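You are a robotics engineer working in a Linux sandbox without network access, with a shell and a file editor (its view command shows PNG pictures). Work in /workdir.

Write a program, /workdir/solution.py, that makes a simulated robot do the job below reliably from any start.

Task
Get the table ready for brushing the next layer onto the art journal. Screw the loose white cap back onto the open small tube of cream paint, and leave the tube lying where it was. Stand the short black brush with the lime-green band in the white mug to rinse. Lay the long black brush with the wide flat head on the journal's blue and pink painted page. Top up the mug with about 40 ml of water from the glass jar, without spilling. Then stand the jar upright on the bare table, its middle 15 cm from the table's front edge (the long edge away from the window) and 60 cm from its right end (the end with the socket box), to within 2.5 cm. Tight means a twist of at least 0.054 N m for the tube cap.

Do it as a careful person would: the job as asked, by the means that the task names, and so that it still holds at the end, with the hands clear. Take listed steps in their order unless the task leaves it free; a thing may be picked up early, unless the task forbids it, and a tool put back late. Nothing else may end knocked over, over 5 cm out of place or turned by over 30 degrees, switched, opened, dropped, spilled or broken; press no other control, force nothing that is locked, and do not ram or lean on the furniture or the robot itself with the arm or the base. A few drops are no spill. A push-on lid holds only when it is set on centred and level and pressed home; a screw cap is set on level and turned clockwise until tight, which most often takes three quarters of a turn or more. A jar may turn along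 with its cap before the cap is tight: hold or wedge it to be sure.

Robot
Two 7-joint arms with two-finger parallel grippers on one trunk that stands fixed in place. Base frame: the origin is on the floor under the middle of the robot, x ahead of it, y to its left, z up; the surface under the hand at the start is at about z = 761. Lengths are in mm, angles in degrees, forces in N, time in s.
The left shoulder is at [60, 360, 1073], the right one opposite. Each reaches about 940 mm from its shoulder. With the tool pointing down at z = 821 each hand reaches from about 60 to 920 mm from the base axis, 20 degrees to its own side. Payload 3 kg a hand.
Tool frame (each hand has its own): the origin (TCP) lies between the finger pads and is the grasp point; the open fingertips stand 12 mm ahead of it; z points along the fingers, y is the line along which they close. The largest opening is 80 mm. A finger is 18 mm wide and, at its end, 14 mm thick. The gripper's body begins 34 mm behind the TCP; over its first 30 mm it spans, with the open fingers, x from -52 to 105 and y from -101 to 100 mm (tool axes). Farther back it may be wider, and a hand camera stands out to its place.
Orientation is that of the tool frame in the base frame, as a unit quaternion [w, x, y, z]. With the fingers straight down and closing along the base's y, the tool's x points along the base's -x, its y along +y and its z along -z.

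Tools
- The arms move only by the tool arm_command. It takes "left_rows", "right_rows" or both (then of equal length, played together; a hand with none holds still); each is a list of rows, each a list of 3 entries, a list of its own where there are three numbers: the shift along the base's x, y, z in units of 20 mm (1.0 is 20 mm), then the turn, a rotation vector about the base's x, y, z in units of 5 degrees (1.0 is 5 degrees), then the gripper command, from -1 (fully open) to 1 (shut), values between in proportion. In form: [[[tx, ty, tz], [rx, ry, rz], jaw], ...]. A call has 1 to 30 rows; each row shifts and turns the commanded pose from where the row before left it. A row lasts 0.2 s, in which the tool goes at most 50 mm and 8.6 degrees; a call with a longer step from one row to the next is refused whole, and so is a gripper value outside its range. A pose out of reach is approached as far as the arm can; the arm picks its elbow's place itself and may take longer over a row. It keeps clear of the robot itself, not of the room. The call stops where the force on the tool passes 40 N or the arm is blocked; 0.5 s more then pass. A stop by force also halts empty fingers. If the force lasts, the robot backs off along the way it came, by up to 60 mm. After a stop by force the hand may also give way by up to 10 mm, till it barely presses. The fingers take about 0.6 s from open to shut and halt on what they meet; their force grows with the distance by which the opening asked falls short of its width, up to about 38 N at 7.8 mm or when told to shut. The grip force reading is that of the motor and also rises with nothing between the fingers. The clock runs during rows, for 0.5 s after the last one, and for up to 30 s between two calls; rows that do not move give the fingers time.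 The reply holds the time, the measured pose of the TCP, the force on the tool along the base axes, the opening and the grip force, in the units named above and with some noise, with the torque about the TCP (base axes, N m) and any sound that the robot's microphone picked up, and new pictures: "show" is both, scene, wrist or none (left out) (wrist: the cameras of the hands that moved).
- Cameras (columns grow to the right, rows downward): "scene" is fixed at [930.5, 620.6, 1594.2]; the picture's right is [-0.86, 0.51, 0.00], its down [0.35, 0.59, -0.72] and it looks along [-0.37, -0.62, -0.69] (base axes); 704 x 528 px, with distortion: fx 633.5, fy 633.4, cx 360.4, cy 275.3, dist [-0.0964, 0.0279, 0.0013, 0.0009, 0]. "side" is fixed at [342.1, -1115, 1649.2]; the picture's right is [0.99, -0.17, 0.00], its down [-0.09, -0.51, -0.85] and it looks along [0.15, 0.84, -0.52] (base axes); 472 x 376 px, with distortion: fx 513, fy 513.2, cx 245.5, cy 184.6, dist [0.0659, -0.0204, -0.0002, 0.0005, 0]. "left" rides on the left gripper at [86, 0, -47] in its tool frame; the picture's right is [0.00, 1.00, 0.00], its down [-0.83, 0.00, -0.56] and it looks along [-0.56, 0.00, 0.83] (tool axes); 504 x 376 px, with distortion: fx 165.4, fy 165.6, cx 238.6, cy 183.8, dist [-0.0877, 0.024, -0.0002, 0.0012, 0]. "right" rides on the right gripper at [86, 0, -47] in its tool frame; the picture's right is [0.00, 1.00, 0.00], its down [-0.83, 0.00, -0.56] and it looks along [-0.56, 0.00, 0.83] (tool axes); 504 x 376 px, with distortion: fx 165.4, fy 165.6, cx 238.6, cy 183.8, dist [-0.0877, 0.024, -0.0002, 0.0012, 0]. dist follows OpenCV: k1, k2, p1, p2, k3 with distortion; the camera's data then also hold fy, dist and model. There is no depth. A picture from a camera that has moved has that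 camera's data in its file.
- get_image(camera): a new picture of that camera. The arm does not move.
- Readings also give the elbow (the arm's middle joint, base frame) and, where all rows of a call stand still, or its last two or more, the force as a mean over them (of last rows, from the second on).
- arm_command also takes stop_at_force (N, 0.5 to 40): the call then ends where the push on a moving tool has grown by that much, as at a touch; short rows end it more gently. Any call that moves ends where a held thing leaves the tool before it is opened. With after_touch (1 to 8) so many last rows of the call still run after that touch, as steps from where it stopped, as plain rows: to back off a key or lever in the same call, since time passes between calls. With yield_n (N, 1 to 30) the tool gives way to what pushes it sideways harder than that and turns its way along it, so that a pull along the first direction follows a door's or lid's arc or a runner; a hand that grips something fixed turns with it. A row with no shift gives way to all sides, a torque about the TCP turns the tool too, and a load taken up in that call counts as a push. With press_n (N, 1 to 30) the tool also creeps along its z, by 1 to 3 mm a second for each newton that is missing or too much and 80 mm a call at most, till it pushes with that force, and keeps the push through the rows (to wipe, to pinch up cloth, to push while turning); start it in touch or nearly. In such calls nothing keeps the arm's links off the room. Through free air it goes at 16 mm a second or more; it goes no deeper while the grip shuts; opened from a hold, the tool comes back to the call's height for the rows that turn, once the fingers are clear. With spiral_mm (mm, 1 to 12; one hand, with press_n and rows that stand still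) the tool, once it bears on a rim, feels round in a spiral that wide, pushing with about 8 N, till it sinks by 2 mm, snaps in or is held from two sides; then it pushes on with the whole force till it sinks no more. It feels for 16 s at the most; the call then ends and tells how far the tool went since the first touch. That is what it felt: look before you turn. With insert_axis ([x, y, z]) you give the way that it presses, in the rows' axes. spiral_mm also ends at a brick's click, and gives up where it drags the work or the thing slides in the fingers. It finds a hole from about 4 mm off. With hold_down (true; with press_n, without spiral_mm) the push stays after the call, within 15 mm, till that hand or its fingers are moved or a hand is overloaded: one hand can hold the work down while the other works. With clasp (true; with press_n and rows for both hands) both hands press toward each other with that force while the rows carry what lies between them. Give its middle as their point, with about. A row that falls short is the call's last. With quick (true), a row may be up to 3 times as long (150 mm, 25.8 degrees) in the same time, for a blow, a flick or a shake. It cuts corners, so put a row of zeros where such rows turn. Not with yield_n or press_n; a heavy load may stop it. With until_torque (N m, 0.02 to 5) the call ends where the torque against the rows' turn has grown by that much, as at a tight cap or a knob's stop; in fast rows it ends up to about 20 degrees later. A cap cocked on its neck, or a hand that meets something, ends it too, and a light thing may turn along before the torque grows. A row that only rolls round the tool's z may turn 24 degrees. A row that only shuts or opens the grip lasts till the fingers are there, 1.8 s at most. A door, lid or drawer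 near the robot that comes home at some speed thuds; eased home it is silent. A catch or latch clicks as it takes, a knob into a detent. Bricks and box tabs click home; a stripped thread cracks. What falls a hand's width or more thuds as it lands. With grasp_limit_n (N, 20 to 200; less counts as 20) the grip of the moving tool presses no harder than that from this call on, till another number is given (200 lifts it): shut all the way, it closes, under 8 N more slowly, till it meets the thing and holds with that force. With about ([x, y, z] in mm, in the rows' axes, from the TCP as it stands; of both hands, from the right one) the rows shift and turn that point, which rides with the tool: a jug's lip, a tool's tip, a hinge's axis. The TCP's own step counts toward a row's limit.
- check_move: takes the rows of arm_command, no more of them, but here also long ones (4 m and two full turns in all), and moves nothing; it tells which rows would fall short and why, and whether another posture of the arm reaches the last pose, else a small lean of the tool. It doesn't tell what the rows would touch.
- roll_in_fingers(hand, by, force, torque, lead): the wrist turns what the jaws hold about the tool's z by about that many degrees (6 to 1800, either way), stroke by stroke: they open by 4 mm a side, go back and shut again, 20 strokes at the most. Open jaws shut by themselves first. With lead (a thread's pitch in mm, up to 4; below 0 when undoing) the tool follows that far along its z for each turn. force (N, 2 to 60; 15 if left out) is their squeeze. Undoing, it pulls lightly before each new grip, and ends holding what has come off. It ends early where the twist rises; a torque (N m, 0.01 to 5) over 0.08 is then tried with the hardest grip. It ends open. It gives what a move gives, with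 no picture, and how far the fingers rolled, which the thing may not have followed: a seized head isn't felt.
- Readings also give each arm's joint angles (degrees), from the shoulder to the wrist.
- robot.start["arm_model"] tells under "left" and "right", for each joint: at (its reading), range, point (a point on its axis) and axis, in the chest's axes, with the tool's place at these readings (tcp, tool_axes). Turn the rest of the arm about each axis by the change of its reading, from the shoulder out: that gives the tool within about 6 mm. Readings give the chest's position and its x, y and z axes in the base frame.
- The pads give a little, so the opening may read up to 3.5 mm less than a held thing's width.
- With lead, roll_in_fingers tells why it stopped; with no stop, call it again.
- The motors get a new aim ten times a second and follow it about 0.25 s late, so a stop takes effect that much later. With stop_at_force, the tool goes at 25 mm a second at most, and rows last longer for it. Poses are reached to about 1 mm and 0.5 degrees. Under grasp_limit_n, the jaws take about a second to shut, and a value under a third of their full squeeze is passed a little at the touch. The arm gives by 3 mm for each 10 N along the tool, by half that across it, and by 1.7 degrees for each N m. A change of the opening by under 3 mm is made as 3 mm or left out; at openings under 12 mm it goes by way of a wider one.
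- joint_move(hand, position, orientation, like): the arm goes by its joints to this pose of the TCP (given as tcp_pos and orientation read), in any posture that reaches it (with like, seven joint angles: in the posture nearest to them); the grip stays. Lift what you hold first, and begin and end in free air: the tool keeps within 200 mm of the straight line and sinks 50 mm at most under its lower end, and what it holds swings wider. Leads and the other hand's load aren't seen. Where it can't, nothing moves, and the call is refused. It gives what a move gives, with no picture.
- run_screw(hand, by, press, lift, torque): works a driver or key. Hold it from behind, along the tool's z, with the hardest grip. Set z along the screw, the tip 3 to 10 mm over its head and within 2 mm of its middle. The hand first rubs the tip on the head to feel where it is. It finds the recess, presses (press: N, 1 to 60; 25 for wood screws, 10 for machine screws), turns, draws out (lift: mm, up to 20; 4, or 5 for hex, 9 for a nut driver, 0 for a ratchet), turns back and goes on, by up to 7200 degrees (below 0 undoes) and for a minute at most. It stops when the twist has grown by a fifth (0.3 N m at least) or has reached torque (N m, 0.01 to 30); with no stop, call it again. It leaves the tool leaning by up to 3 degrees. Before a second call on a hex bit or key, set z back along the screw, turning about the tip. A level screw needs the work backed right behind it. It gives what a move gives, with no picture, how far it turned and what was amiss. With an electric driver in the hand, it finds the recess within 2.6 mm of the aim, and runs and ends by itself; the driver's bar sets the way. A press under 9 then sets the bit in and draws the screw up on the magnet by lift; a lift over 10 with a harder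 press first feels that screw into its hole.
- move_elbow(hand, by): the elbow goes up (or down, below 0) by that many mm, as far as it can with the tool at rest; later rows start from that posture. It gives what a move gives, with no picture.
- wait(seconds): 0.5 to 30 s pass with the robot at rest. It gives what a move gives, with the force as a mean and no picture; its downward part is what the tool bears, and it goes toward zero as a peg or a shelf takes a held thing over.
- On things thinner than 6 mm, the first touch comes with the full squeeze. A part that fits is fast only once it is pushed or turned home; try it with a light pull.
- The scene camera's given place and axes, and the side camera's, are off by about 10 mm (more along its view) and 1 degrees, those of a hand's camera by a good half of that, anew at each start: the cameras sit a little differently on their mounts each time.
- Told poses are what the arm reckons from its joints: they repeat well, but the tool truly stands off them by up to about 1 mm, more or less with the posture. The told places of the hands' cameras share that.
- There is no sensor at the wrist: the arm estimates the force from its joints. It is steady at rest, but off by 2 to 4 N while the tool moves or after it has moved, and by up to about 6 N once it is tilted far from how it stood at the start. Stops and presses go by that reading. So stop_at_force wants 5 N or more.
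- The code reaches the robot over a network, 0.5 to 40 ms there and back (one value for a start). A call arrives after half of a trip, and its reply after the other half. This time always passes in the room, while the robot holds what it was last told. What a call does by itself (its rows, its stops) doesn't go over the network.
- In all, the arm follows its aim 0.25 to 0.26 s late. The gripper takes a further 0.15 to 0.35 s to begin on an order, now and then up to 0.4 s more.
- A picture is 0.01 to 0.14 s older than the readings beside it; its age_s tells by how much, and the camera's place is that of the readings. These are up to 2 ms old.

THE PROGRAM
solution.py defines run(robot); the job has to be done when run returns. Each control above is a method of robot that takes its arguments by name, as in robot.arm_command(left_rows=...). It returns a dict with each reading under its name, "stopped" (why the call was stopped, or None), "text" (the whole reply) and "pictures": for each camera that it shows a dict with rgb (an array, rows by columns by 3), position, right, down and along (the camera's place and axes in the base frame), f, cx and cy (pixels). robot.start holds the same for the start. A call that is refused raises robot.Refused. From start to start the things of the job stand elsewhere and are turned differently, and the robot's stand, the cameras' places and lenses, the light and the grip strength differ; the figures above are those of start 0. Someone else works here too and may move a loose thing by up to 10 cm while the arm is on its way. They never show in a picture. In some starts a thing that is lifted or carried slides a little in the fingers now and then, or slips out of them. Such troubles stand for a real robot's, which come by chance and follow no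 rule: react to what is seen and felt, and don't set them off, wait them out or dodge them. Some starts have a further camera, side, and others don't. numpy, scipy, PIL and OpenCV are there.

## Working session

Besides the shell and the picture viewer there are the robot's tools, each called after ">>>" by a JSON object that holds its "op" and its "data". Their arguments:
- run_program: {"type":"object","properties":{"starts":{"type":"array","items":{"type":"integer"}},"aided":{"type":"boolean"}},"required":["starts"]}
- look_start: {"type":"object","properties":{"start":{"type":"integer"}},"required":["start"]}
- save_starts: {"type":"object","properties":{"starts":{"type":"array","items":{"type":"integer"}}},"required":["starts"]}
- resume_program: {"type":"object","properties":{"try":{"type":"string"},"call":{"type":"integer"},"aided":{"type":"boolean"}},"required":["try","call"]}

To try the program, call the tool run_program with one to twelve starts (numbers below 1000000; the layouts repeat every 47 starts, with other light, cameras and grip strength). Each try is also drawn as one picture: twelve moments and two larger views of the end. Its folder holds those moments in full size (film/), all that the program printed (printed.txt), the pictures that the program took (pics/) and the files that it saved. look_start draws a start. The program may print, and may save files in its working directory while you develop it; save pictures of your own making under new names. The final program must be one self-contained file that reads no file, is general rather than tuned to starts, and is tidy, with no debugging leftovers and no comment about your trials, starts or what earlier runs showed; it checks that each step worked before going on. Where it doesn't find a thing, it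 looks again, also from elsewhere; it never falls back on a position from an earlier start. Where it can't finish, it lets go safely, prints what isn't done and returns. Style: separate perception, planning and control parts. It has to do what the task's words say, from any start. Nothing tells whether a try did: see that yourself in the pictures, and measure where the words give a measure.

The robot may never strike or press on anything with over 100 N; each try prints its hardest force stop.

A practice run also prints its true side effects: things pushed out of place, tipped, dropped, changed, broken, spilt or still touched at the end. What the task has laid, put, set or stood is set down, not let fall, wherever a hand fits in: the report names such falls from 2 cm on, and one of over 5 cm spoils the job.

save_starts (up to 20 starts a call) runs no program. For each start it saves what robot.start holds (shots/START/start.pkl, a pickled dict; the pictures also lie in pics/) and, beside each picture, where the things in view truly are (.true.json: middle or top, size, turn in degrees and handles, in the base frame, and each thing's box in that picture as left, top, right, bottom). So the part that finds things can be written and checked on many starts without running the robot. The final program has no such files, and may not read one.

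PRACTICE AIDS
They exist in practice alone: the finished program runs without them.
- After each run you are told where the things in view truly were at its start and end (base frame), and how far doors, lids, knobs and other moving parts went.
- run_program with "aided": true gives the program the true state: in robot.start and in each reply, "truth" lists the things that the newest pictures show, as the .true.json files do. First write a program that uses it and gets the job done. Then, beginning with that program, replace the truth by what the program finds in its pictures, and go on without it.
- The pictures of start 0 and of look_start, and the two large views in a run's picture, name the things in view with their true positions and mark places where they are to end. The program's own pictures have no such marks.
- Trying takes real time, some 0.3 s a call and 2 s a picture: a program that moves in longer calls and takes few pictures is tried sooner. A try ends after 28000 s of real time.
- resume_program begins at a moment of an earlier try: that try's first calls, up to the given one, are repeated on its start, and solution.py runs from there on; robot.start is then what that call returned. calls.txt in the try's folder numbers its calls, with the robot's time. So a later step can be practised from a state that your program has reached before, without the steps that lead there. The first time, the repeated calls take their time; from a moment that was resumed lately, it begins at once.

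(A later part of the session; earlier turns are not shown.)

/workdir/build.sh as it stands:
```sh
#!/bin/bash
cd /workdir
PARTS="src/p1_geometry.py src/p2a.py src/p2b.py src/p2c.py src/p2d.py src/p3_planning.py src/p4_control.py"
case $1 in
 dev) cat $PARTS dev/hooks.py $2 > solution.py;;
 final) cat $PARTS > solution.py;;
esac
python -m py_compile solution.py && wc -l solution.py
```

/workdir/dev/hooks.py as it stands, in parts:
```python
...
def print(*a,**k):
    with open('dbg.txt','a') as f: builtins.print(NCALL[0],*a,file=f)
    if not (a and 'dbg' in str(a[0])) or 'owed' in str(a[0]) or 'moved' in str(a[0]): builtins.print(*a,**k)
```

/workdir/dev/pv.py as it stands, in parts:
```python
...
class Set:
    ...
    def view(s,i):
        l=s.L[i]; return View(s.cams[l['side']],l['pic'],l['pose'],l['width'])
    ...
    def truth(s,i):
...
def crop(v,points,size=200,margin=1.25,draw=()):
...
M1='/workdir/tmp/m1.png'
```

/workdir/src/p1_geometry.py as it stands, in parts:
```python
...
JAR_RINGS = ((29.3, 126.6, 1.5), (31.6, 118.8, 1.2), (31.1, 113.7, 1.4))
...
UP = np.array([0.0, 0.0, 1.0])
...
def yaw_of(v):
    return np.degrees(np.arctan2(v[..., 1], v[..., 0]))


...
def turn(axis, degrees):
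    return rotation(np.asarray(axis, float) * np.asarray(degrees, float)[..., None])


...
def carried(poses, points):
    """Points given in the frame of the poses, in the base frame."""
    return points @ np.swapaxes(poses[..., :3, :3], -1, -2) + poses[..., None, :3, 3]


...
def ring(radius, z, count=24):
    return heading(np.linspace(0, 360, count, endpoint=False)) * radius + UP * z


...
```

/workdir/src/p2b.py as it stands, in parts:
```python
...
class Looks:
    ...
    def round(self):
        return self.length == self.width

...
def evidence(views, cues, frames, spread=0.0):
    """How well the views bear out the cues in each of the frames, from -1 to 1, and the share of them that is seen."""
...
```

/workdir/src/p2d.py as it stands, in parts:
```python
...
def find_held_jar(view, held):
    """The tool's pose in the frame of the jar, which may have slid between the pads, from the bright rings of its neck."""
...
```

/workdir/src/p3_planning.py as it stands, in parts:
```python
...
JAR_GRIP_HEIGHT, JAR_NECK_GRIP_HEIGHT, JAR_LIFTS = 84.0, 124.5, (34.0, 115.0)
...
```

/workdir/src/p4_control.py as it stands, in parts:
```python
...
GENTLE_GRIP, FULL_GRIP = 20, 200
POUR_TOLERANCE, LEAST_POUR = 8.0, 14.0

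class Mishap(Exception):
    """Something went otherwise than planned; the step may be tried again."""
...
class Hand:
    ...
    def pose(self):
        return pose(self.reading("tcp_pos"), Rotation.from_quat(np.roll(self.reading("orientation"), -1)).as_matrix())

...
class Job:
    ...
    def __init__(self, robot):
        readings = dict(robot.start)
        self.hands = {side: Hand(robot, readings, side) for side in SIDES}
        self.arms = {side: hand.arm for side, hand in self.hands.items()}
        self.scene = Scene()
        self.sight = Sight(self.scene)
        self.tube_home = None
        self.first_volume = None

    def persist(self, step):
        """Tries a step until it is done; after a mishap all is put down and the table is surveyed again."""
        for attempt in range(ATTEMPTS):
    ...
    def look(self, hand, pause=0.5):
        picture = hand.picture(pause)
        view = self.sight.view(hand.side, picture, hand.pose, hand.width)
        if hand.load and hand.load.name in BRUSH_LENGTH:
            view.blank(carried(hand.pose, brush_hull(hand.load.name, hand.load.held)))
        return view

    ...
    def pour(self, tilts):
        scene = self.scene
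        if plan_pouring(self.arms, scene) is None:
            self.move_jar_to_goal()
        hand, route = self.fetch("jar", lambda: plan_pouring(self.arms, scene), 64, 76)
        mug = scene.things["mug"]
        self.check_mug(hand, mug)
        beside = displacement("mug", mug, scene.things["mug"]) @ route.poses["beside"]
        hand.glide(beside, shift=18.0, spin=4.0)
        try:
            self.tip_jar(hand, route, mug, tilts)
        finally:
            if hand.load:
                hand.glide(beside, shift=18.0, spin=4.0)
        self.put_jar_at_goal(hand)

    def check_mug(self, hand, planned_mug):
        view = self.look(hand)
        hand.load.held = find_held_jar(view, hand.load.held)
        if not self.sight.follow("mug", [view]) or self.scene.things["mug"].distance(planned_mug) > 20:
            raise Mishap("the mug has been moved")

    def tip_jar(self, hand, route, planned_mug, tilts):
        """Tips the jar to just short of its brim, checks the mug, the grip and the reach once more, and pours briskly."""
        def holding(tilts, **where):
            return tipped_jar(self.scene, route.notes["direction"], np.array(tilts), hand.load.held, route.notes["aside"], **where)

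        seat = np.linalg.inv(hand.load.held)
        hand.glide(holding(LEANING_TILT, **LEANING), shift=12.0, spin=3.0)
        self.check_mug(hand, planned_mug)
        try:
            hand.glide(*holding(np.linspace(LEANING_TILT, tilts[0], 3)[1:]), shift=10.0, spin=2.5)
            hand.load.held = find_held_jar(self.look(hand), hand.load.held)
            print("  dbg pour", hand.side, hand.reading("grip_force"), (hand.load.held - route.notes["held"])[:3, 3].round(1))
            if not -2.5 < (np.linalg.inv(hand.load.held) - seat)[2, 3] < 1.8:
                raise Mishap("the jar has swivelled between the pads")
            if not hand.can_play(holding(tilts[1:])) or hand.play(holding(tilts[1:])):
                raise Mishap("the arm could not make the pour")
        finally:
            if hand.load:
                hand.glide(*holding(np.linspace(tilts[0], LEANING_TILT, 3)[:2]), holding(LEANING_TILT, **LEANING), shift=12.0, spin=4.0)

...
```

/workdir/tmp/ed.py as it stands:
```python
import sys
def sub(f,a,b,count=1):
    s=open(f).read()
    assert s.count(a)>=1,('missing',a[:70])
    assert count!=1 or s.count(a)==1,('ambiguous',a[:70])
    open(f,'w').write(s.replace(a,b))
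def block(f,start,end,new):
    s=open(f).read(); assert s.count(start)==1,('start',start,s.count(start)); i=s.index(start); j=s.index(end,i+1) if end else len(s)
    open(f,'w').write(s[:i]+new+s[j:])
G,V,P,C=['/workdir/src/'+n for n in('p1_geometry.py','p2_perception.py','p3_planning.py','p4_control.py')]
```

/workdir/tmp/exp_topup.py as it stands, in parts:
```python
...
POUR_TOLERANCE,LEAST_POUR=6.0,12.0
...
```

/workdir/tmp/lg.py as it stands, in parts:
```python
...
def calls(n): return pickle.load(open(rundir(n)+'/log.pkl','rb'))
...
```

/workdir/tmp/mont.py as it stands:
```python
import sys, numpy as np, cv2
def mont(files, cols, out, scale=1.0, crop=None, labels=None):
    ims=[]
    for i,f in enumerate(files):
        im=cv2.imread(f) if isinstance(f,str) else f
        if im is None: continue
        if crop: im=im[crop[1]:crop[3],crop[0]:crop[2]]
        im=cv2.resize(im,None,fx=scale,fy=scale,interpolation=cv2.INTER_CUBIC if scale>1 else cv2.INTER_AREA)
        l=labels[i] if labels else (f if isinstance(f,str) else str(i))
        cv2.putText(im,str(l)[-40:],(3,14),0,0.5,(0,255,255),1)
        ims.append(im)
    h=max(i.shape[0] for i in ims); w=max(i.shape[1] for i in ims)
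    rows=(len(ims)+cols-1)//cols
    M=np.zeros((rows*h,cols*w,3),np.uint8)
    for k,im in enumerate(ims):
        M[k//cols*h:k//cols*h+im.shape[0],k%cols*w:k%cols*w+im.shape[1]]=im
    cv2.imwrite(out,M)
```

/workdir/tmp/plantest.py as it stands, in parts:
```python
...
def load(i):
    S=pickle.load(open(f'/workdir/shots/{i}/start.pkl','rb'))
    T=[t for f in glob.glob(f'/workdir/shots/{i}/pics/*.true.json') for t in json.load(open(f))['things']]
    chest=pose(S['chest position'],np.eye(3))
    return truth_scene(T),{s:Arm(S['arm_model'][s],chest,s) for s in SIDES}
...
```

```bash
cd /workdir; cat > tmp/t65.py <<'E'
import sys; sys.path.insert(0,'/workdir/dev')
from pv import *
r,side,a,b=sys.argv[1],sys.argv[2],int(sys.argv[3]),int(sys.argv[4])
for c,n,k,rr in calls(r):
    if a<=c<=b and side+'_tcp_pos' in rr:
        R=Rotation.from_quat(np.roll(rr[side+'_orientation'],-1)).as_matrix(); p=np.array(rr[side+'_tcp_pos'])
        T={t['name']:t for t in rr.get('truth') or []}
        j=T.get('water jar'); m=T.get('rinsing mug')
        print(c,n[:5],len(k.get(side+'_rows',[])),p.round(),'z',R[:,2],'y',R[:,1],'w',rr[side+'_grip_width'],rr[side+'_grip_force'],'T',np.array(rr[side+'_wrist_torque'])@R[:,1], (R.T@(np.array(j['centre'])-p)).round(1) if j else '', j.get('tilt') if j else '', m['centre'] if m else '',(rr.get('stopped') or '')[:30])
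E
python tmp/t65.py 34_58 left 138 175 | cut -c1-220; echo; python tmp/t65.py 34_58 left 292 310| cut -c1-220; echo;  python tmp/t65.py 34_47 left 146 162| cut -c1-220; echo;  python tmp/t65.py 34_52 left 146 162| cut -c1-220
```

```text
138 wait 0 [ 323. -203.  956.] z [ 0.71 -0.66 -0.24] y [-0.68 -0.73 -0.01] w 80.0 0.1 T 0.264337437118083 [-111.     0.6   98.6] 0 [915.0, -24.0, 810.0] 
140 arm_c 5 [ 330. -209.  860.] z [ 0.71 -0.66 -0.24] y [-0.68 -0.73  0.  ] w 80.0 0.2 T 0.04929237313144669 [-20.8   0.1  65.4] 0 [915.0, -24.0, 810.0] 
141 wait 0 [ 330. -209.  860.] z [ 0.71 -0.66 -0.24] y [-0.68 -0.73  0.  ] w 80.0 0.1 T 0.04246975772180504 [-20.7   0.   65.5] 0 [915.0, -24.0, 810.0] 
143 arm_c 2 [ 335. -215.  857.] z [ 0.71 -0.66 -0.25] y [-0.68 -0.73 -0.  ] w 80.0 0.1 T 0.1935937044680972 [-19.4  -0.6  57.5] 0 [915.0, -24.0, 810.0] 
144 arm_c 10 [ 362. -239.  847.] z [ 0.71 -0.66 -0.24] y [-0.68 -0.73 -0.  ] w 80.0 0.1 T 0.137203043136439 [-18.7  -0.3  20.1] 0 [915.0, -24.0, 810.0] 
145 arm_c 7 [ 367. -244.  845.] z [ 0.71 -0.66 -0.24] y [-0.68 -0.74 -0.  ] w 80.0 0.1 T 0.1256323015903994 [-18.6  -0.3  12.8] 0 [915.0, -24.0, 810.0] 
146 arm_c 3 [ 367. -244.  845.] z [ 0.71 -0.66 -0.24] y [-0.68 -0.74 -0.  ] w 72.2 16.1 T 0.08528789895412192 [-18.4  -0.3  12.7] 0 [915.0, -24.0, 810.0] 
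147 arm_c 3 [ 367. -244.  845.] z [ 0.71 -0.66 -0.23] y [-0.68 -0.73 -0.  ] w 72.0 26.8 T 0.16101937583760279 [-18.4  -0.4  12.7] 0 [915.0, -24.0, 810.0] 
148 arm_c 6 [ 366. -243.  879.] z [ 0.71 -0.66 -0.25] y [-0.68 -0.73 -0.  ] w 68.8 26.9 T 0.12561916212151772 [-39.5  -0.9  17.7] 1 [915.0, -24.0, 810.0] 
149 wait 0 [ 366. -243.  879.] z [ 0.71 -0.66 -0.25] y [-0.68 -0.73 -0.  ] w 68.8 27.1 T 0.14707515422883585 [-39.5  -0.9  17.7] 1 [915.0, -24.0, 810.0] 
151 arm_c 30 [832. -97. 879.] z [ 0.96 -0.14 -0.24] y [-0.14 -0.99  0.  ] w 68.8 26.6 T -0.006807841420522863 [-39.8  -1.2  18.4] 1 [915.0, -24.0, 810.0] 
152 arm_c 9 [854. -54. 918.] z [ 0.89 -0.23 -0.39] y [-0.11 -0.95  0.3 ] w 68.8 27.4 T -0.14133348529746975 [-39.1  -0.8  18.5] 19 [915.0, -24.0, 810.0] 
153 wait 0 [854. -54. 919.] z [ 0.89 -0.23 -0.39] y [-0.11 -0.95  0.3 ] w 68.8 26.4 T -0.13160617009977807 [-39.2  -0.9  18.5] 19 [915.0, -24.0, 810.0] 
155 arm_c 21 [869. -34. 913.] z [ 0.68 -0.5  -0.54] y [ 0.13 -0.65  0.75] w 67.8 24.8 T -0.18678985603539316 [-32.9  -0.   34.1] 48 [915.0, -24.0, 810.0] 
156 wait 0 [868. -34. 913.] z [ 0.68 -0.5  -0.54] y [ 0.13 -0.65  0.75] w 67.8 24.1 T -0.3165988024430721 [-32.2  -0.4  33.8] 48 [915.0, -24.0, 810.0] 
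158 arm_c 17 [860. -56. 924.] z [ 0.89 -0.23 -0.4 ] y [-0.11 -0.95  0.3 ] w 67.0 22.1 T -0.38257318992287576 [-38.5  -1.7  27.7] 17 [914.0, -20.0, 810.0] 
159 arm_c 8 [834. -99. 879.] z [ 0.96 -0.13 -0.24] y [-0.14 -0.99 -0.  ] w 66.6 26.3 T -0.006758877771237983 [-41.3  -2.1  24.3] 10 [914.0, -20.0, 810.0] 
160 arm_c 30 [ 400. -237.  909.] z [ 0.85 -0.46 -0.25] y [-0.48 -0.88  0.  ] w 66.6 26.2 T 0.0615133939518288 [-41.3  -1.5  24.3] 8 [914.0, -20.0, 810.0] 
161 arm_c 2 [ 374. -245.  909.] z [ 0.84 -0.48 -0.25] y [-0.5  -0.87 -0.  ] w 66.6 26.4 T -0.03544707206531801 [-41.2  -0.4  23.9] 8 [914.0, -20.0, 810.0] 
162 wait 0 [ 375. -245.  909.] z [ 0.84 -0.48 -0.25] y [-0.5  -0.87 -0.  ] w 66.6 26.4 T -0.049109294500788686 [-41.3  -1.6  24. ] 8 [914.0, -20.0, 810.0] 
164 arm_c 2 [ 368. -243.  892.] z [ 0.84 -0.49 -0.24] y [-0.5  -0.87  0.  ] w 66.6 26.4 T -0.05358783145241535 [-42.   -0.7  24.1] 8 [914.0, -20.0, 810.0] 
165 arm_c 5 [ 368. -244.  881.] z [ 0.84 -0.49 -0.24] y [-0.5  -0.87  0.  ] w 66.6 26.0 T -0.04107868854098436 [-41.8  -1.3  23.6] 8 [914.0, -20.0, 810.0] 
166 arm_c 15 [ 369. -244.  874.] z [ 0.84 -0.49 -0.24] y [-0.5  -0.87  0.  ] w 66.4 26.4 T -0.04410686480891641 [-42.2  -1.3  23.8] 8 [914.0, -20.0, 810.0] stopped in row 9 (left hand): 
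167 arm_c 3 [ 368. -243.  874.] z [ 0.84 -0.49 -0.24] y [-0.5  -0.87  0.  ] w 79.6 0.0 T 0.07089702036591645 [-42.5  -2.7  34.6] 0 [914.0, -20.0, 810.0] 
168 arm_c 7 [ 325. -218.  901.] z [ 0.84 -0.49 -0.24] y [-0.5  -0.87  0.  ] w 79.6 0.1 T -0.05679151561820281 [-57.4  -2.8  89.9] 0 [914.0, -20.0, 810.0] 
169 wait 0 [ 325. -218.  901.] z [ 0.84 -0.48 -0.24] y [-0.5  -0.87  0.  ] w 79.6 0.0 T -0.0453333600120054 [-57.2  -2.6  89.6] 0 [914.0, -20.0, 810.0] 
171 arm_c 5 [ 330. -221.  998.] z [ 0.84 -0.48 -0.25] y [-0.5  -0.87 -0.01] w 79.6 0.1 T 0.11086641226720345 [-151.5   -1.7  108.6] 0 [914.0, -20.0, 810.0] 
172 wait 0 [ 330. -221.  998.] z [ 0.84 -0.48 -0.25] y [-0.5  -0.87 -0.01] w 79.6 0.0 T 0.2232151834213669 [-151.9   -2.   108.1] 0 [914.0, -20.0, 810.0] 
174 arm_c 7 [ 330. -221. 1090.] z [ 0.62 -0.36 -0.7 ] y [-0.5  -0.86 -0.  ] w 79.6 0.0 T -0.07749225529891404 [-143.6   -2.8  234.2] 0 [914.0, -20.0, 810.0] 
175 joint 0 [ 410.  250. 1091.] z [-0.21 -0.   -0.98] y [-0.  1. -0.] w 79.6 0.0 T 0.18972025582434007 [ -35.  -501.7  266.2] 0 [914.0, -20.0, 810.0] 

293 arm_c 2 [ 353. -219.  857.] z [ 0.73 -0.64 -0.24] y [-0.66 -0.75 -0.01] w 79.6 0.1 T 0.005592945173052632 [-20.2   0.5  55.8] 0 [914.0, -20.0, 810.0] 
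294 arm_c 10 [ 379. -243.  846.] z [ 0.72 -0.65 -0.24] y [-0.67 -0.75  0.  ] w 79.6 0.1 T 0.1761971894401393 [-17.9  -0.9  19.4] 0 [914.0, -20.0, 810.0] 
295 arm_c 7 [ 384. -246.  845.] z [ 0.72 -0.65 -0.24] y [-0.67 -0.75  0.  ] w 79.6 0.0 T 0.15680647759506525 [-18.4   0.2  13.4] 0 [914.0, -20.0, 810.0] 
296 arm_c 3 [ 384. -246.  845.] z [ 0.72 -0.65 -0.24] y [-0.67 -0.75  0.  ] w 72.8 16.3 T 0.3383922687414599 [-18.2  -0.3  14.5] 0 [914.0, -20.0, 810.0] 
297 arm_c 3 [ 384. -246.  845.] z [ 0.72 -0.65 -0.24] y [-0.67 -0.75  0.  ] w 72.6 27.0 T 0.283360243654172 [-18.4  -0.4  13.9] 0 [914.0, -20.0, 810.0] 
298 arm_c 6 [ 384. -246.  879.] z [ 0.72 -0.64 -0.24] y [-0.66 -0.75  0.  ] w 72.6 26.3 T 0.3110836320370344 [-18.6  -0.3  13.9] 0 [914.0, -20.0, 810.0] 
299 wait 0 [ 384. -246.  879.] z [ 0.72 -0.64 -0.24] y [-0.66 -0.75  0.  ] w 72.6 26.8 T 0.30359434287685416 [-18.3  -0.4  13.9] 0 [914.0, -20.0, 810.0] 
301 arm_c 29 [834. -95. 878.] z [ 0.96 -0.13 -0.24] y [-0.14 -0.99 -0.  ] w 72.4 26.2 T -0.11982285855373973 [-19.4  -1.2  15.2] 1 [914.0, -20.0, 810.0] 
302 arm_c 9 [848. -58. 900.] z [ 0.89 -0.22 -0.4 ] y [-0.11 -0.95  0.29] w 72.4 26.3 T -0.10363779263010119 [-19.   -0.5  14.7] 20 [914.0, -20.0, 810.0] 
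303 wait 0 [848. -57. 900.] z [ 0.89 -0.22 -0.4 ] y [-0.11 -0.95  0.29] w 72.4 25.8 T -0.2536153541559175 [-18.9  -1.1  15.5] 20 [914.0, -20.0, 810.0] 
305 arm_c 22 [855. -44. 906.] z [ 0.68 -0.49 -0.54] y [ 0.13 -0.64  0.75] w 72.4 25.9 T -0.29473346481235224 [-19.    0.1  14.6] 61 [914.0, -20.0, 810.0] 
306 wait 0 [854. -44. 906.] z [ 0.68 -0.49 -0.54] y [ 0.13 -0.64  0.75] w 72.4 25.8 T -0.2830620102681712 [-18.9   0.1  14.7] 61 [914.0, -20.0, 810.0] 
308 arm_c 17 [843. -59. 901.] z [ 0.89 -0.22 -0.4 ] y [-0.11 -0.95  0.29] w 72.4 25.7 T -0.1317379218213162 [-19.1  -0.3  14.9] 20 [914.0, -20.0, 810.0] 
309 arm_c 7 [833. -96. 879.] z [ 0.96 -0.14 -0.24] y [-0.14 -0.99 -0.  ] w 72.4 26.2 T -0.20671447054885872 [-19.1  -1.5  15.6] 1 [914.0, -20.0, 810.0] 
310 arm_c 30 [ 372. -239.  882.] z [ 0.84 -0.48 -0.24] y [-0.49 -0.87  0.  ] w 72.4 26.1 T -0.20281506222895537 [-20.1  -0.1  15.6] 0 [914.0, -20.0, 810.0] 

146 arm_c 10 [ 362. -138.  847.] z [ 0.76 -0.6  -0.24] y [-0.62 -0.78 -0.01] w 80.0 0.1 T -0.414666896106001 [-19.8  -0.7  17.2] 0 [902.0, 108.0, 810.0] 
147 arm_c 7 [ 367. -141.  845.] z [ 0.76 -0.6  -0.24] y [-0.62 -0.79  0.  ] w 80.0 0.1 T -0.320100059764022 [-18.5   0.6  11.1] 0 [902.0, 108.0, 810.0] 
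148 arm_c 3 [ 367. -141.  845.] z [ 0.77 -0.59 -0.24] y [-0.61 -0.79 -0.  ] w 72.2 19.3 T -0.23230766152430118 [-18.7   0.3  11. ] 0 [902.0, 108.0, 810.0] 
149 arm_c 3 [ 367. -141.  845.] z [ 0.77 -0.59 -0.24] y [-0.61 -0.79 -0.  ] w 72.2 37.6 T -0.23496719667296964 [-18.7   0.3  11. ] 0 [902.0, 108.0, 810.0] 
150 arm_c 6 [ 368. -141.  879.] z [ 0.76 -0.6  -0.25] y [-0.62 -0.79  0.  ] w 72.2 37.0 T -0.6398385999183392 [-18.3  -0.1  11.5] 0 [902.0, 108.0, 810.0] 
151 wait 0 [ 368. -141.  878.] z [ 0.76 -0.6  -0.25] y [-0.62 -0.79  0.  ] w 72.2 37.1 T -0.639915433340428 [-18.4   0.2  10.8] 0 [902.0, 108.0, 810.0] 
153 arm_c 30 [858. -25. 878.] z [ 0.95  0.2  -0.25] y [ 0.2  -0.98  0.  ] w 71.0 33.1 T -0.3716210767981633 [-19.6  -0.9  14.1] 5 [902.0, 108.0, 810.0] 
154 arm_c 9 [857.  15. 898.] z [ 0.91  0.1  -0.39] y [ 0.23 -0.93  0.29] w 71.0 33.1 T -0.34912788447789156 [-20.    0.3  14.9] 23 [902.0, 108.0, 810.0] 
155 wait 0 [857.  15. 898.] z [ 0.91  0.1  -0.39] y [ 0.23 -0.93  0.29] w 71.0 32.1 T -0.33976549195990996 [-19.6  -0.1  14.7] 23 [902.0, 108.0, 810.0] 
157 arm_c 22 [856.  32. 895.] z [ 0.81 -0.24 -0.54] y [ 0.35 -0.55  0.76] w 71.0 32.9 T -0.2907710909458521 [-19.4   0.4  15. ] 64 [902.0, 108.0, 810.0] 
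158 wait 0 [856.  32. 895.] z [ 0.81 -0.23 -0.54] y [ 0.35 -0.55  0.76] w 71.0 33.2 T -0.28840842198324446 [-19.5   0.4  15. ] 64 [902.0, 108.0, 810.0] 
160 arm_c 17 [852.  14. 901.] z [ 0.92  0.1  -0.39] y [ 0.23 -0.93  0.3 ] w 71.0 32.3 T -0.4442324491094338 [-19.4  -0.3  14.5] 23 [902.0, 108.0, 810.0] 
161 arm_c 8 [857. -26. 879.] z [ 0.95  0.21 -0.25] y [ 0.21 -0.98 -0.  ] w 71.0 32.8 T -0.4651481718127087 [-20.   -0.7  14.9] 5 [902.0, 108.0, 810.0] 
162 arm_c 30 [ 372. -135.  881.] z [ 0.85 -0.47 -0.24] y [-0.49 -0.87 -0.  ] w 71.0 33.0 T -0.49031455129653423 [-20.   -0.5  15.7] 8 [902.0, 108.0, 810.0] 

146 arm_c 3 [ 369. -144.  845.] z [ 0.19 -0.97 -0.13] y [-0.98 -0.19  0.  ] w 71.6 18.5 T 0.22723108227342853 [-20.1  -0.    8.1] 0 [912.0, 39.0, 810.0] 
147 arm_c 3 [ 369. -144.  845.] z [ 0.19 -0.97 -0.13] y [-0.98 -0.2   0.  ] w 71.6 36.8 T 0.22216393947699586 [-20.   -0.9   8.2] 0 [912.0, 39.0, 810.0] 
148 arm_c 6 [ 369. -144.  879.] z [ 0.19 -0.97 -0.13] y [-0.98 -0.2  -0.  ] w 71.6 36.6 T 0.41587851482368554 [-20.3  -0.2   8. ] 1 [912.0, 39.0, 810.0] 
149 wait 0 [ 369. -144.  879.] z [ 0.2  -0.97 -0.13] y [-0.98 -0.2  -0.  ] w 71.6 36.5 T 0.4257966726245012 [-20.2  -0.1   8. ] 1 [912.0, 39.0, 810.0] 
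151 arm_c 30 [820.  98. 878.] z [ 0.71 -0.69 -0.11] y [-0.7  -0.72  0.  ] w 71.6 36.1 T 0.3363893142453375 [-20.2  -0.    8.8] 1 [912.0, 39.0, 810.0] 
152 arm_c 8 [935. 160. 879.] z [ 0.81 -0.57 -0.12] y [-0.58 -0.82 -0.  ] w 71.6 36.7 T 0.2013541820681167 [-20.3  -0.2   8.8] 1 [912.0, 39.0, 810.0] 
153 arm_c 9 [922. 121. 896.] z [ 0.81 -0.51 -0.29] y [-0.58 -0.76 -0.29] w 71.6 36.9 T 0.343926010487317 [-19.8  -0.4   8.7] 20 [912.0, 39.0, 810.0] 
154 wait 0 [922. 121. 896.] z [ 0.81 -0.51 -0.29] y [-0.58 -0.76 -0.29] w 71.6 36.5 T 0.32652614875742003 [-19.6  -0.3   8.8] 20 [912.0, 39.0, 810.0] 
156 arm_c 20 [918. 106. 904.] z [ 0.84 -0.23 -0.49] y [-0.54 -0.39 -0.74] w 71.6 36.3 T 0.3725294749731364 [-19.7  -0.2   8.6] 59 [912.0, 39.0, 810.0] 
157 wait 0 [918. 106. 904.] z [ 0.84 -0.23 -0.49] y [-0.54 -0.39 -0.74] w 71.6 35.9 T 0.37244924774062205 [-19.9  -0.2   8.6] 59 [912.0, 39.0, 810.0] 
159 arm_c 15 [920. 125. 899.] z [ 0.82 -0.5  -0.29] y [-0.58 -0.76 -0.3 ] w 71.6 36.3 T 0.14085450891384121 [-20.3  -0.4   8.8] 21 [912.0, 39.0, 810.0] 
160 arm_c 8 [935. 158. 878.] z [ 0.81 -0.58 -0.12] y [-0.58 -0.81  0.  ] w 71.6 36.2 T 0.14756920221447087 [-19.6  -0.7   7.9] 1 [912.0, 39.0, 810.0] 
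161 arm_c 30 [479. -88. 881.] z [ 0.18 -0.98 -0.12] y [-0.98 -0.18 -0.  ] w 71.6 36.5 T 0.11223527717148846 [-19.9  -0.3   7.9] 1 [912.0, 39.0, 810.0] 
162 arm_c 7 [ 371. -145.  881.] z [ 0.   -0.99 -0.12] y [-1. -0. -0.] w 71.6 36.6 T 0.13040123503050102 [-19.5   0.2   8.6] 1 [912.0, 39.0, 810.0] 
```

```bash
cd /workdir; cat tmp/t53.py; grep -c swivelled runs/033_*/dbg.txt; grep -h "dbg pour" runs/033_*/dbg.txt; grep -n "def glass_ring_cues" -A22 src/p2*.py | cut -d- -f3-
```

```text
src=open('/workdir/tmp/t50.py').read().split("if __name__")[0]; exec(src)
for d in D:
    h=d['held']; out=[]
    for v in d['views']:
        h=find_held_jar(v,h); out.append(np.linalg.inv(h)[:3,3])
    print(f"{d['run']:6s}",(out[1]-out[0]).round(1),(out[2]-out[0]).round(1),round(d['out']))
runs/033_start28/dbg.txt:0
runs/033_start29/dbg.txt:0
runs/033_start30/dbg.txt:0
runs/033_start31/dbg.txt:0
runs/033_start32/dbg.txt:0
runs/033_start33/dbg.txt:0
runs/033_start53/dbg.txt:0
runs/033_start54/dbg.txt:0
runs/033_start55/dbg.txt:0
runs/033_start56/dbg.txt:0
runs/033_start66/dbg.txt:0
runs/033_start68/dbg.txt:0
238   dbg pour right 41.4 [ 1.3 -1.  -1.2]
235   dbg pour right 32.5 [ 2.2 -1.3 -1.3]
327   dbg pour right 43.7 [ 2.7 -1.   0.7]
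1141   dbg pour right 42.0 [ 1.3  0.2 -0.1]
493   dbg pour right 32.8 [ 1.3 -0.7 -1.1]
363   dbg pour right 31.2 [ 2.3 -0.  -0.4]
237   dbg pour left 28.6 [ 1.9 -0.8 -1.5]
235   dbg pour right 23.1 [ 2.8 -1.6 -0.5]
299   dbg pour right 24.1 [ 1.9 -1.2 -0. ]
491   dbg pour right 38.1 [ 1.1 -0.5 -1.5]
299   dbg pour right 38.3 [1.8 1.3 1.2]
237   dbg pour left 20.9 [ 1.5 -1.3 -0.7]
src/p2b.py:89:def glass_ring_cues(eye, gap):
    """The bright rings of the jar's rim and thread."""
    cues = []
    for radius, z, thickness in JAR_RINGS:
        centres = ring(radius, z, 32)
        outward = unit(np.cross(np.cross(UP, centres), centres - eye))
        more, less = (np.concatenate([centres + outward * offset, centres - outward * offset], -2)
                      for offset in (max(thickness - gap, 0), thickness + gap))
        cues.append(Cue(more, less, GLASS, 1.5 if z == JAR_RINGS[0][1] else 0.5))
    return cues


def jar_cues(eye, gap):
    radii = np.full(6, JAR_RADIUS)
    base = turn(UP, yaw_of(eye[..., 0, :]))[..., None, :, :] @ heading(np.linspace(-60, 60, 12))[..., None]
    from_aside = np.clip(np.mean(np.hypot(eye[..., 0], eye[..., 1]) / eye[..., 2]) / 0.3, 0.1, 1)
    return [flanks(eye, points_at(0, 0, np.linspace(12, 48, 6)), radii, radii, DARK * 2, gap, from_aside),
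            border(base[..., 0] * JAR_RADIUS + UP * 5, base[..., 0], DARK * 2, gap, 0.6 * from_aside)] + glass_ring_cues(eye, gap)


def page_cues(eye, gap):
    along, top = np.linspace(-95, 95, 20), PAGE_HEIGHT
    sides, ends = points_at(along, [-PAGE_WIDTH / 2, PAGE_WIDTH / 2], top), points_at([-PAGE_LENGTH / 2, PAGE_LENGTH / 2], np.linspace(-70, 70, 15), top)
```

```bash
cd /workdir; cat > tmp/t66.py <<'E'
import sys; sys.path.insert(0,'/workdir/dev')
from pv import *
ims=[]
for r in sys.argv[1:]:
    S=Set(r)
    for i,l in enumerate(S.L):
        if l['where'][-1]=='tip_jar':
            vs=[S.view(j) for j in (i-2,i-1,i)]
            # planned held from the truth at the lift
            t=S.truth(i-2)['water jar']; base=np.array(t['centre'])-UP*63.5
            held=np.linalg.inv(pose(base,turn(UP,yaw_of(vs[0].tool[:3,2]))))@vs[0].tool
            out=[];h=held; sc=[]
            for v in vs:
                h=find_held_jar(v,h); out.append(np.linalg.inv(h)[:3,3]); fr=v.tool@np.linalg.inv(h)
                sc.append(evidence([v], glass_ring_cues, fr[None], 0.0)[0][0])
                pts=np.vstack([carried(fr,ring(rad,z,40)) for rad,z,_ in JAR_RINGS[:1]])
                if r in ('34_58','34_52') : ims.append(crop(v,pts,240,1.5,[(pts,(0,0,255))]))
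            tr=[carried(np.linalg.inv(S.L[j]['pose']),np.array([S.truth(j)['water jar']['centre']],float))[0] for j in (i-2,i)]
            print(r,l['call'],l['side'],(out[1]-out[0]).round(1),(out[2]-out[0]).round(1),'true',(tr[1]-tr[0]).round(1),np.round(sc,2),S.truth(i)['water jar']['tilt'])
if ims:
    ims+=[0*ims[0]]*(-len(ims)%6)
    cv2.imwrite(M1,np.vstack([np.hstack(ims[i:i+6]) for i in range(0,len(ims),6)]))
E
python tmp/t66.py 34_{47,48,49,50,51,52,57,58}
```

```text
34_47 93 right [0.5 0.4 0. ] [ 0.8  1.2 -0.5] true [ 0.1  0.5 -0.1] [0.77 0.74 0.66] 58
34_47 159 left [-0.8  1.   5.5] [-0.8  1.1  5.5] true [-1.1  0.2  4.2] [0.61 0.65 0.46] 64
34_47 268 left [0.2 0.6 0.3] [ 0.5  0.4 -0. ] true [ 0.4  0.1 -0. ] [0.64 0.73 0.66] 61
34_48 91 right [0.3 0.5 0. ] [ 0.5  0.7 -0.5] true [ 0.1  0.7 -0.3] [0.68 0.74 0.59] 50
34_49 92 left [0.5 0.8 0.3] [0.3 0.9 0.8] true [-0.   0.5  0.5] [0.49 0.62 0.49] 58
34_49 157 left [0.2 0.1 0. ] [-0.   0.2  0.3] true [-0.7 -0.3 -0.2] [0.83 0.77 0.58] 61
34_50 91 right [ 0.   0.4 -0.2] [ 0.   0.8 -1.3] true [ 1.8 -0.   0.5] [0.77 0.76 0.62] 59
34_50 158 left [0.  0.7 1.5] [-0.3 -0.4  1.3] true [-0.9  0.3  0.5] [0.84 0.78 0.7 ] 62
34_51 93 right [-1.  0.  0.] [-1.3  0.5  0. ] true [ 1.8 -0.4 -0.5] [0.59 0.8  0.64] 58
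34_52 92 left [ 0.2  0.1 -0. ] [ 0.3 -0.1  0.5] true [ 0.5 -0.3 -0. ] [0.77 0.76 0.69] 56
34_52 158 left [-0.8  0.3  0.7] [-0.5  0.1  0.5] true [ 0.3 -0.1  0.6] [0.69 0.71 0.64] 59
34_52 267 left [-0.2  0.4  0.2] [-0.5 -0.2  0.5] true [0.1 0.5 0.3] [0.82 0.79 0.73] 59
34_57 91 right [-0.   0.8  0.5] [ 0.5  1.  -1.2] true [ 0.1  0.1 -0.3] [0.77 0.67 0.53] 59
34_57 157 left [ 0.   0.1 -0.3] [ 0.  -0.2 -0.3] true [0.1 0.  0.6] [0.79 0.77 0.64] 62
34_58 91 right [-0.3  0.   0.5] [-1.  -0.2  1.3] true [-1.1  0.3  0.8] [0.71 0.78 0.62] 57
34_58 157 left [0.2 0.4 0. ] [-8.3  1.1 -6.5] true [ 7.3  0.5 16.1] [0.56 0.51 0.5 ] 48
34_58 307 left [-1.  -0.2  3. ] [-0.8  0.2  2.8] true [-0.6  0.5  0.8] [0.55 0.57 0.43] 61
34_58 457 left [ 0.3  0.  -0.5] [0.  0.3 0. ] true [ 0.8  0.9 -1. ] [0.55 0.57 0.43] 60
```

View /workdir/tmp/m1.png

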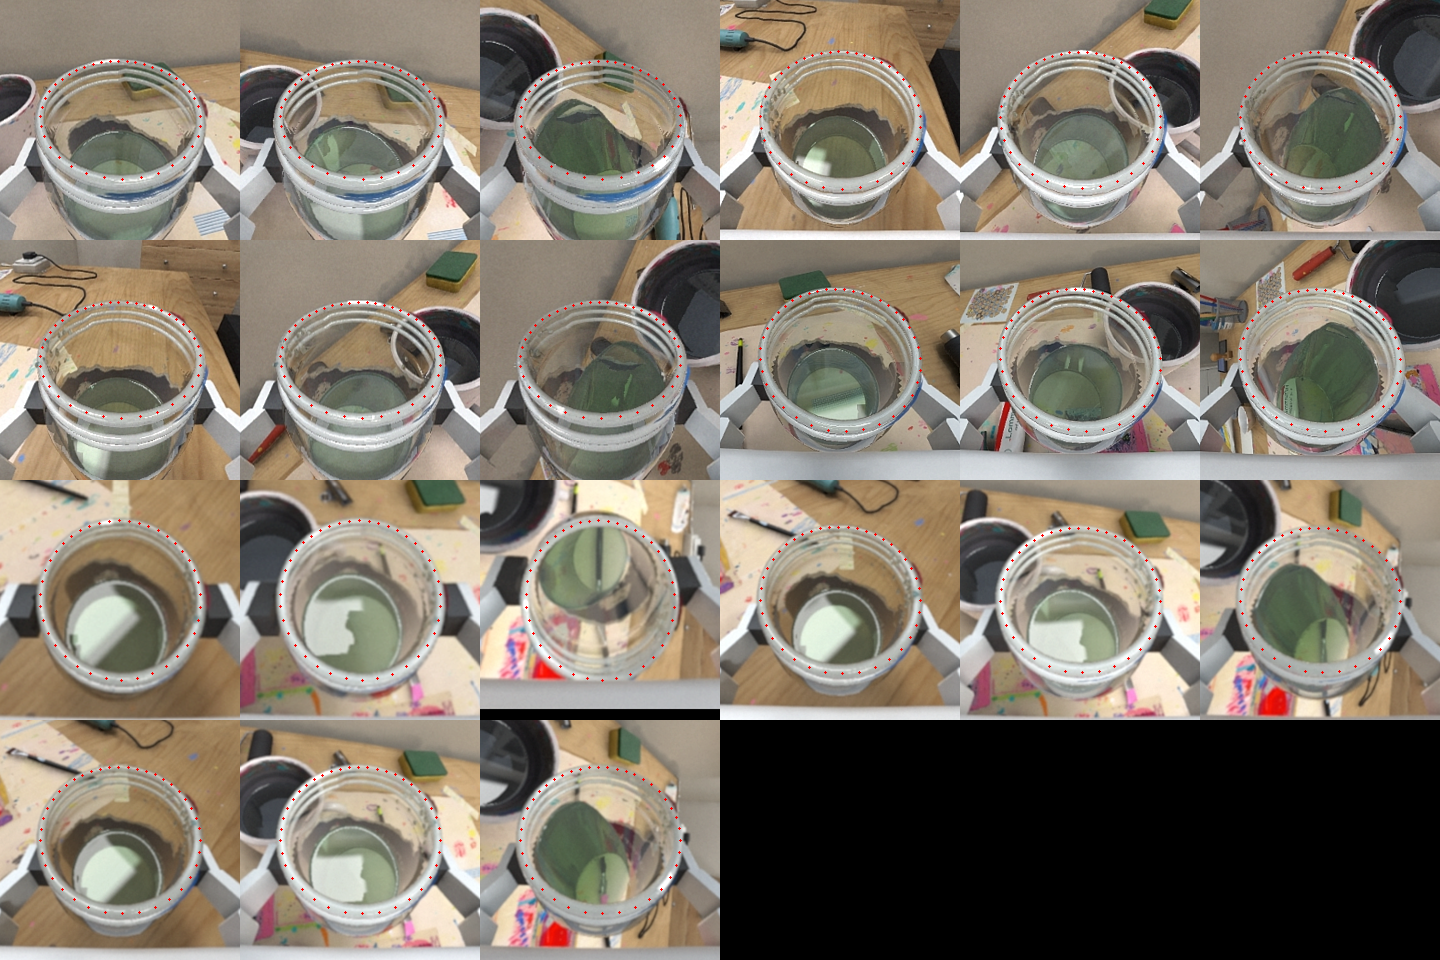

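```bash
cd /workdir; python - <<'E'
import sys; sys.path.insert(0,'/workdir/tmp')
from ed import *
sub(C,'POUR_TOLERANCE, LEAST_POUR = 8.0, 14.0','POUR_TOLERANCE, LEAST_POUR = 5.0, 11.0')
sub(C,'''        self.first_volume = None

''','''        self.first_volume = None
        self.swivel_allowed = 2.15

''')
sub(C,'''    def check_mug(self, hand, planned_mug):
        view = self.look(hand)
        hand.load.held = find_held_jar(view, hand.load.held)
''','''    def check_jar(self, hand):
        """Looks where the jar sits between the pads; gives the view."""
        view = self.look(hand)
        hand.load.held = find_held_jar(view, hand.load.held)
        if hand.load.held[2, 3] > JAR_GRIP_HEIGHT + 8:
            raise Mishap("the jar has slid between the pads")
        return view

    def check_jar_and_mug(self, hand, planned_mug):
        view = self.check_jar(hand)
''')
sub(C,'self.check_mug(hand, mug)','self.check_jar_and_mug(hand, mug)')
sub(C,'self.check_mug(hand, planned_mug)','self.check_jar_and_mug(hand, planned_mug)')
sub(C,'''            hand.load.held = find_held_jar(self.look(hand), hand.load.held)
            print("  dbg pour"''','''            self.check_jar(hand)
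            print("  dbg pour"''')
sub(C,'''            if not -2.5 < (np.linalg.inv(hand.load.held) - seat)[2, 3] < 1.8:
''','''            if abs((np.linalg.inv(hand.load.held) - seat)[2, 3] + 0.35) > self.swivel_allowed:
                self.swivel_allowed += 0.3
''')
E
./build.sh dev
```

```text
2269 solution.py
```

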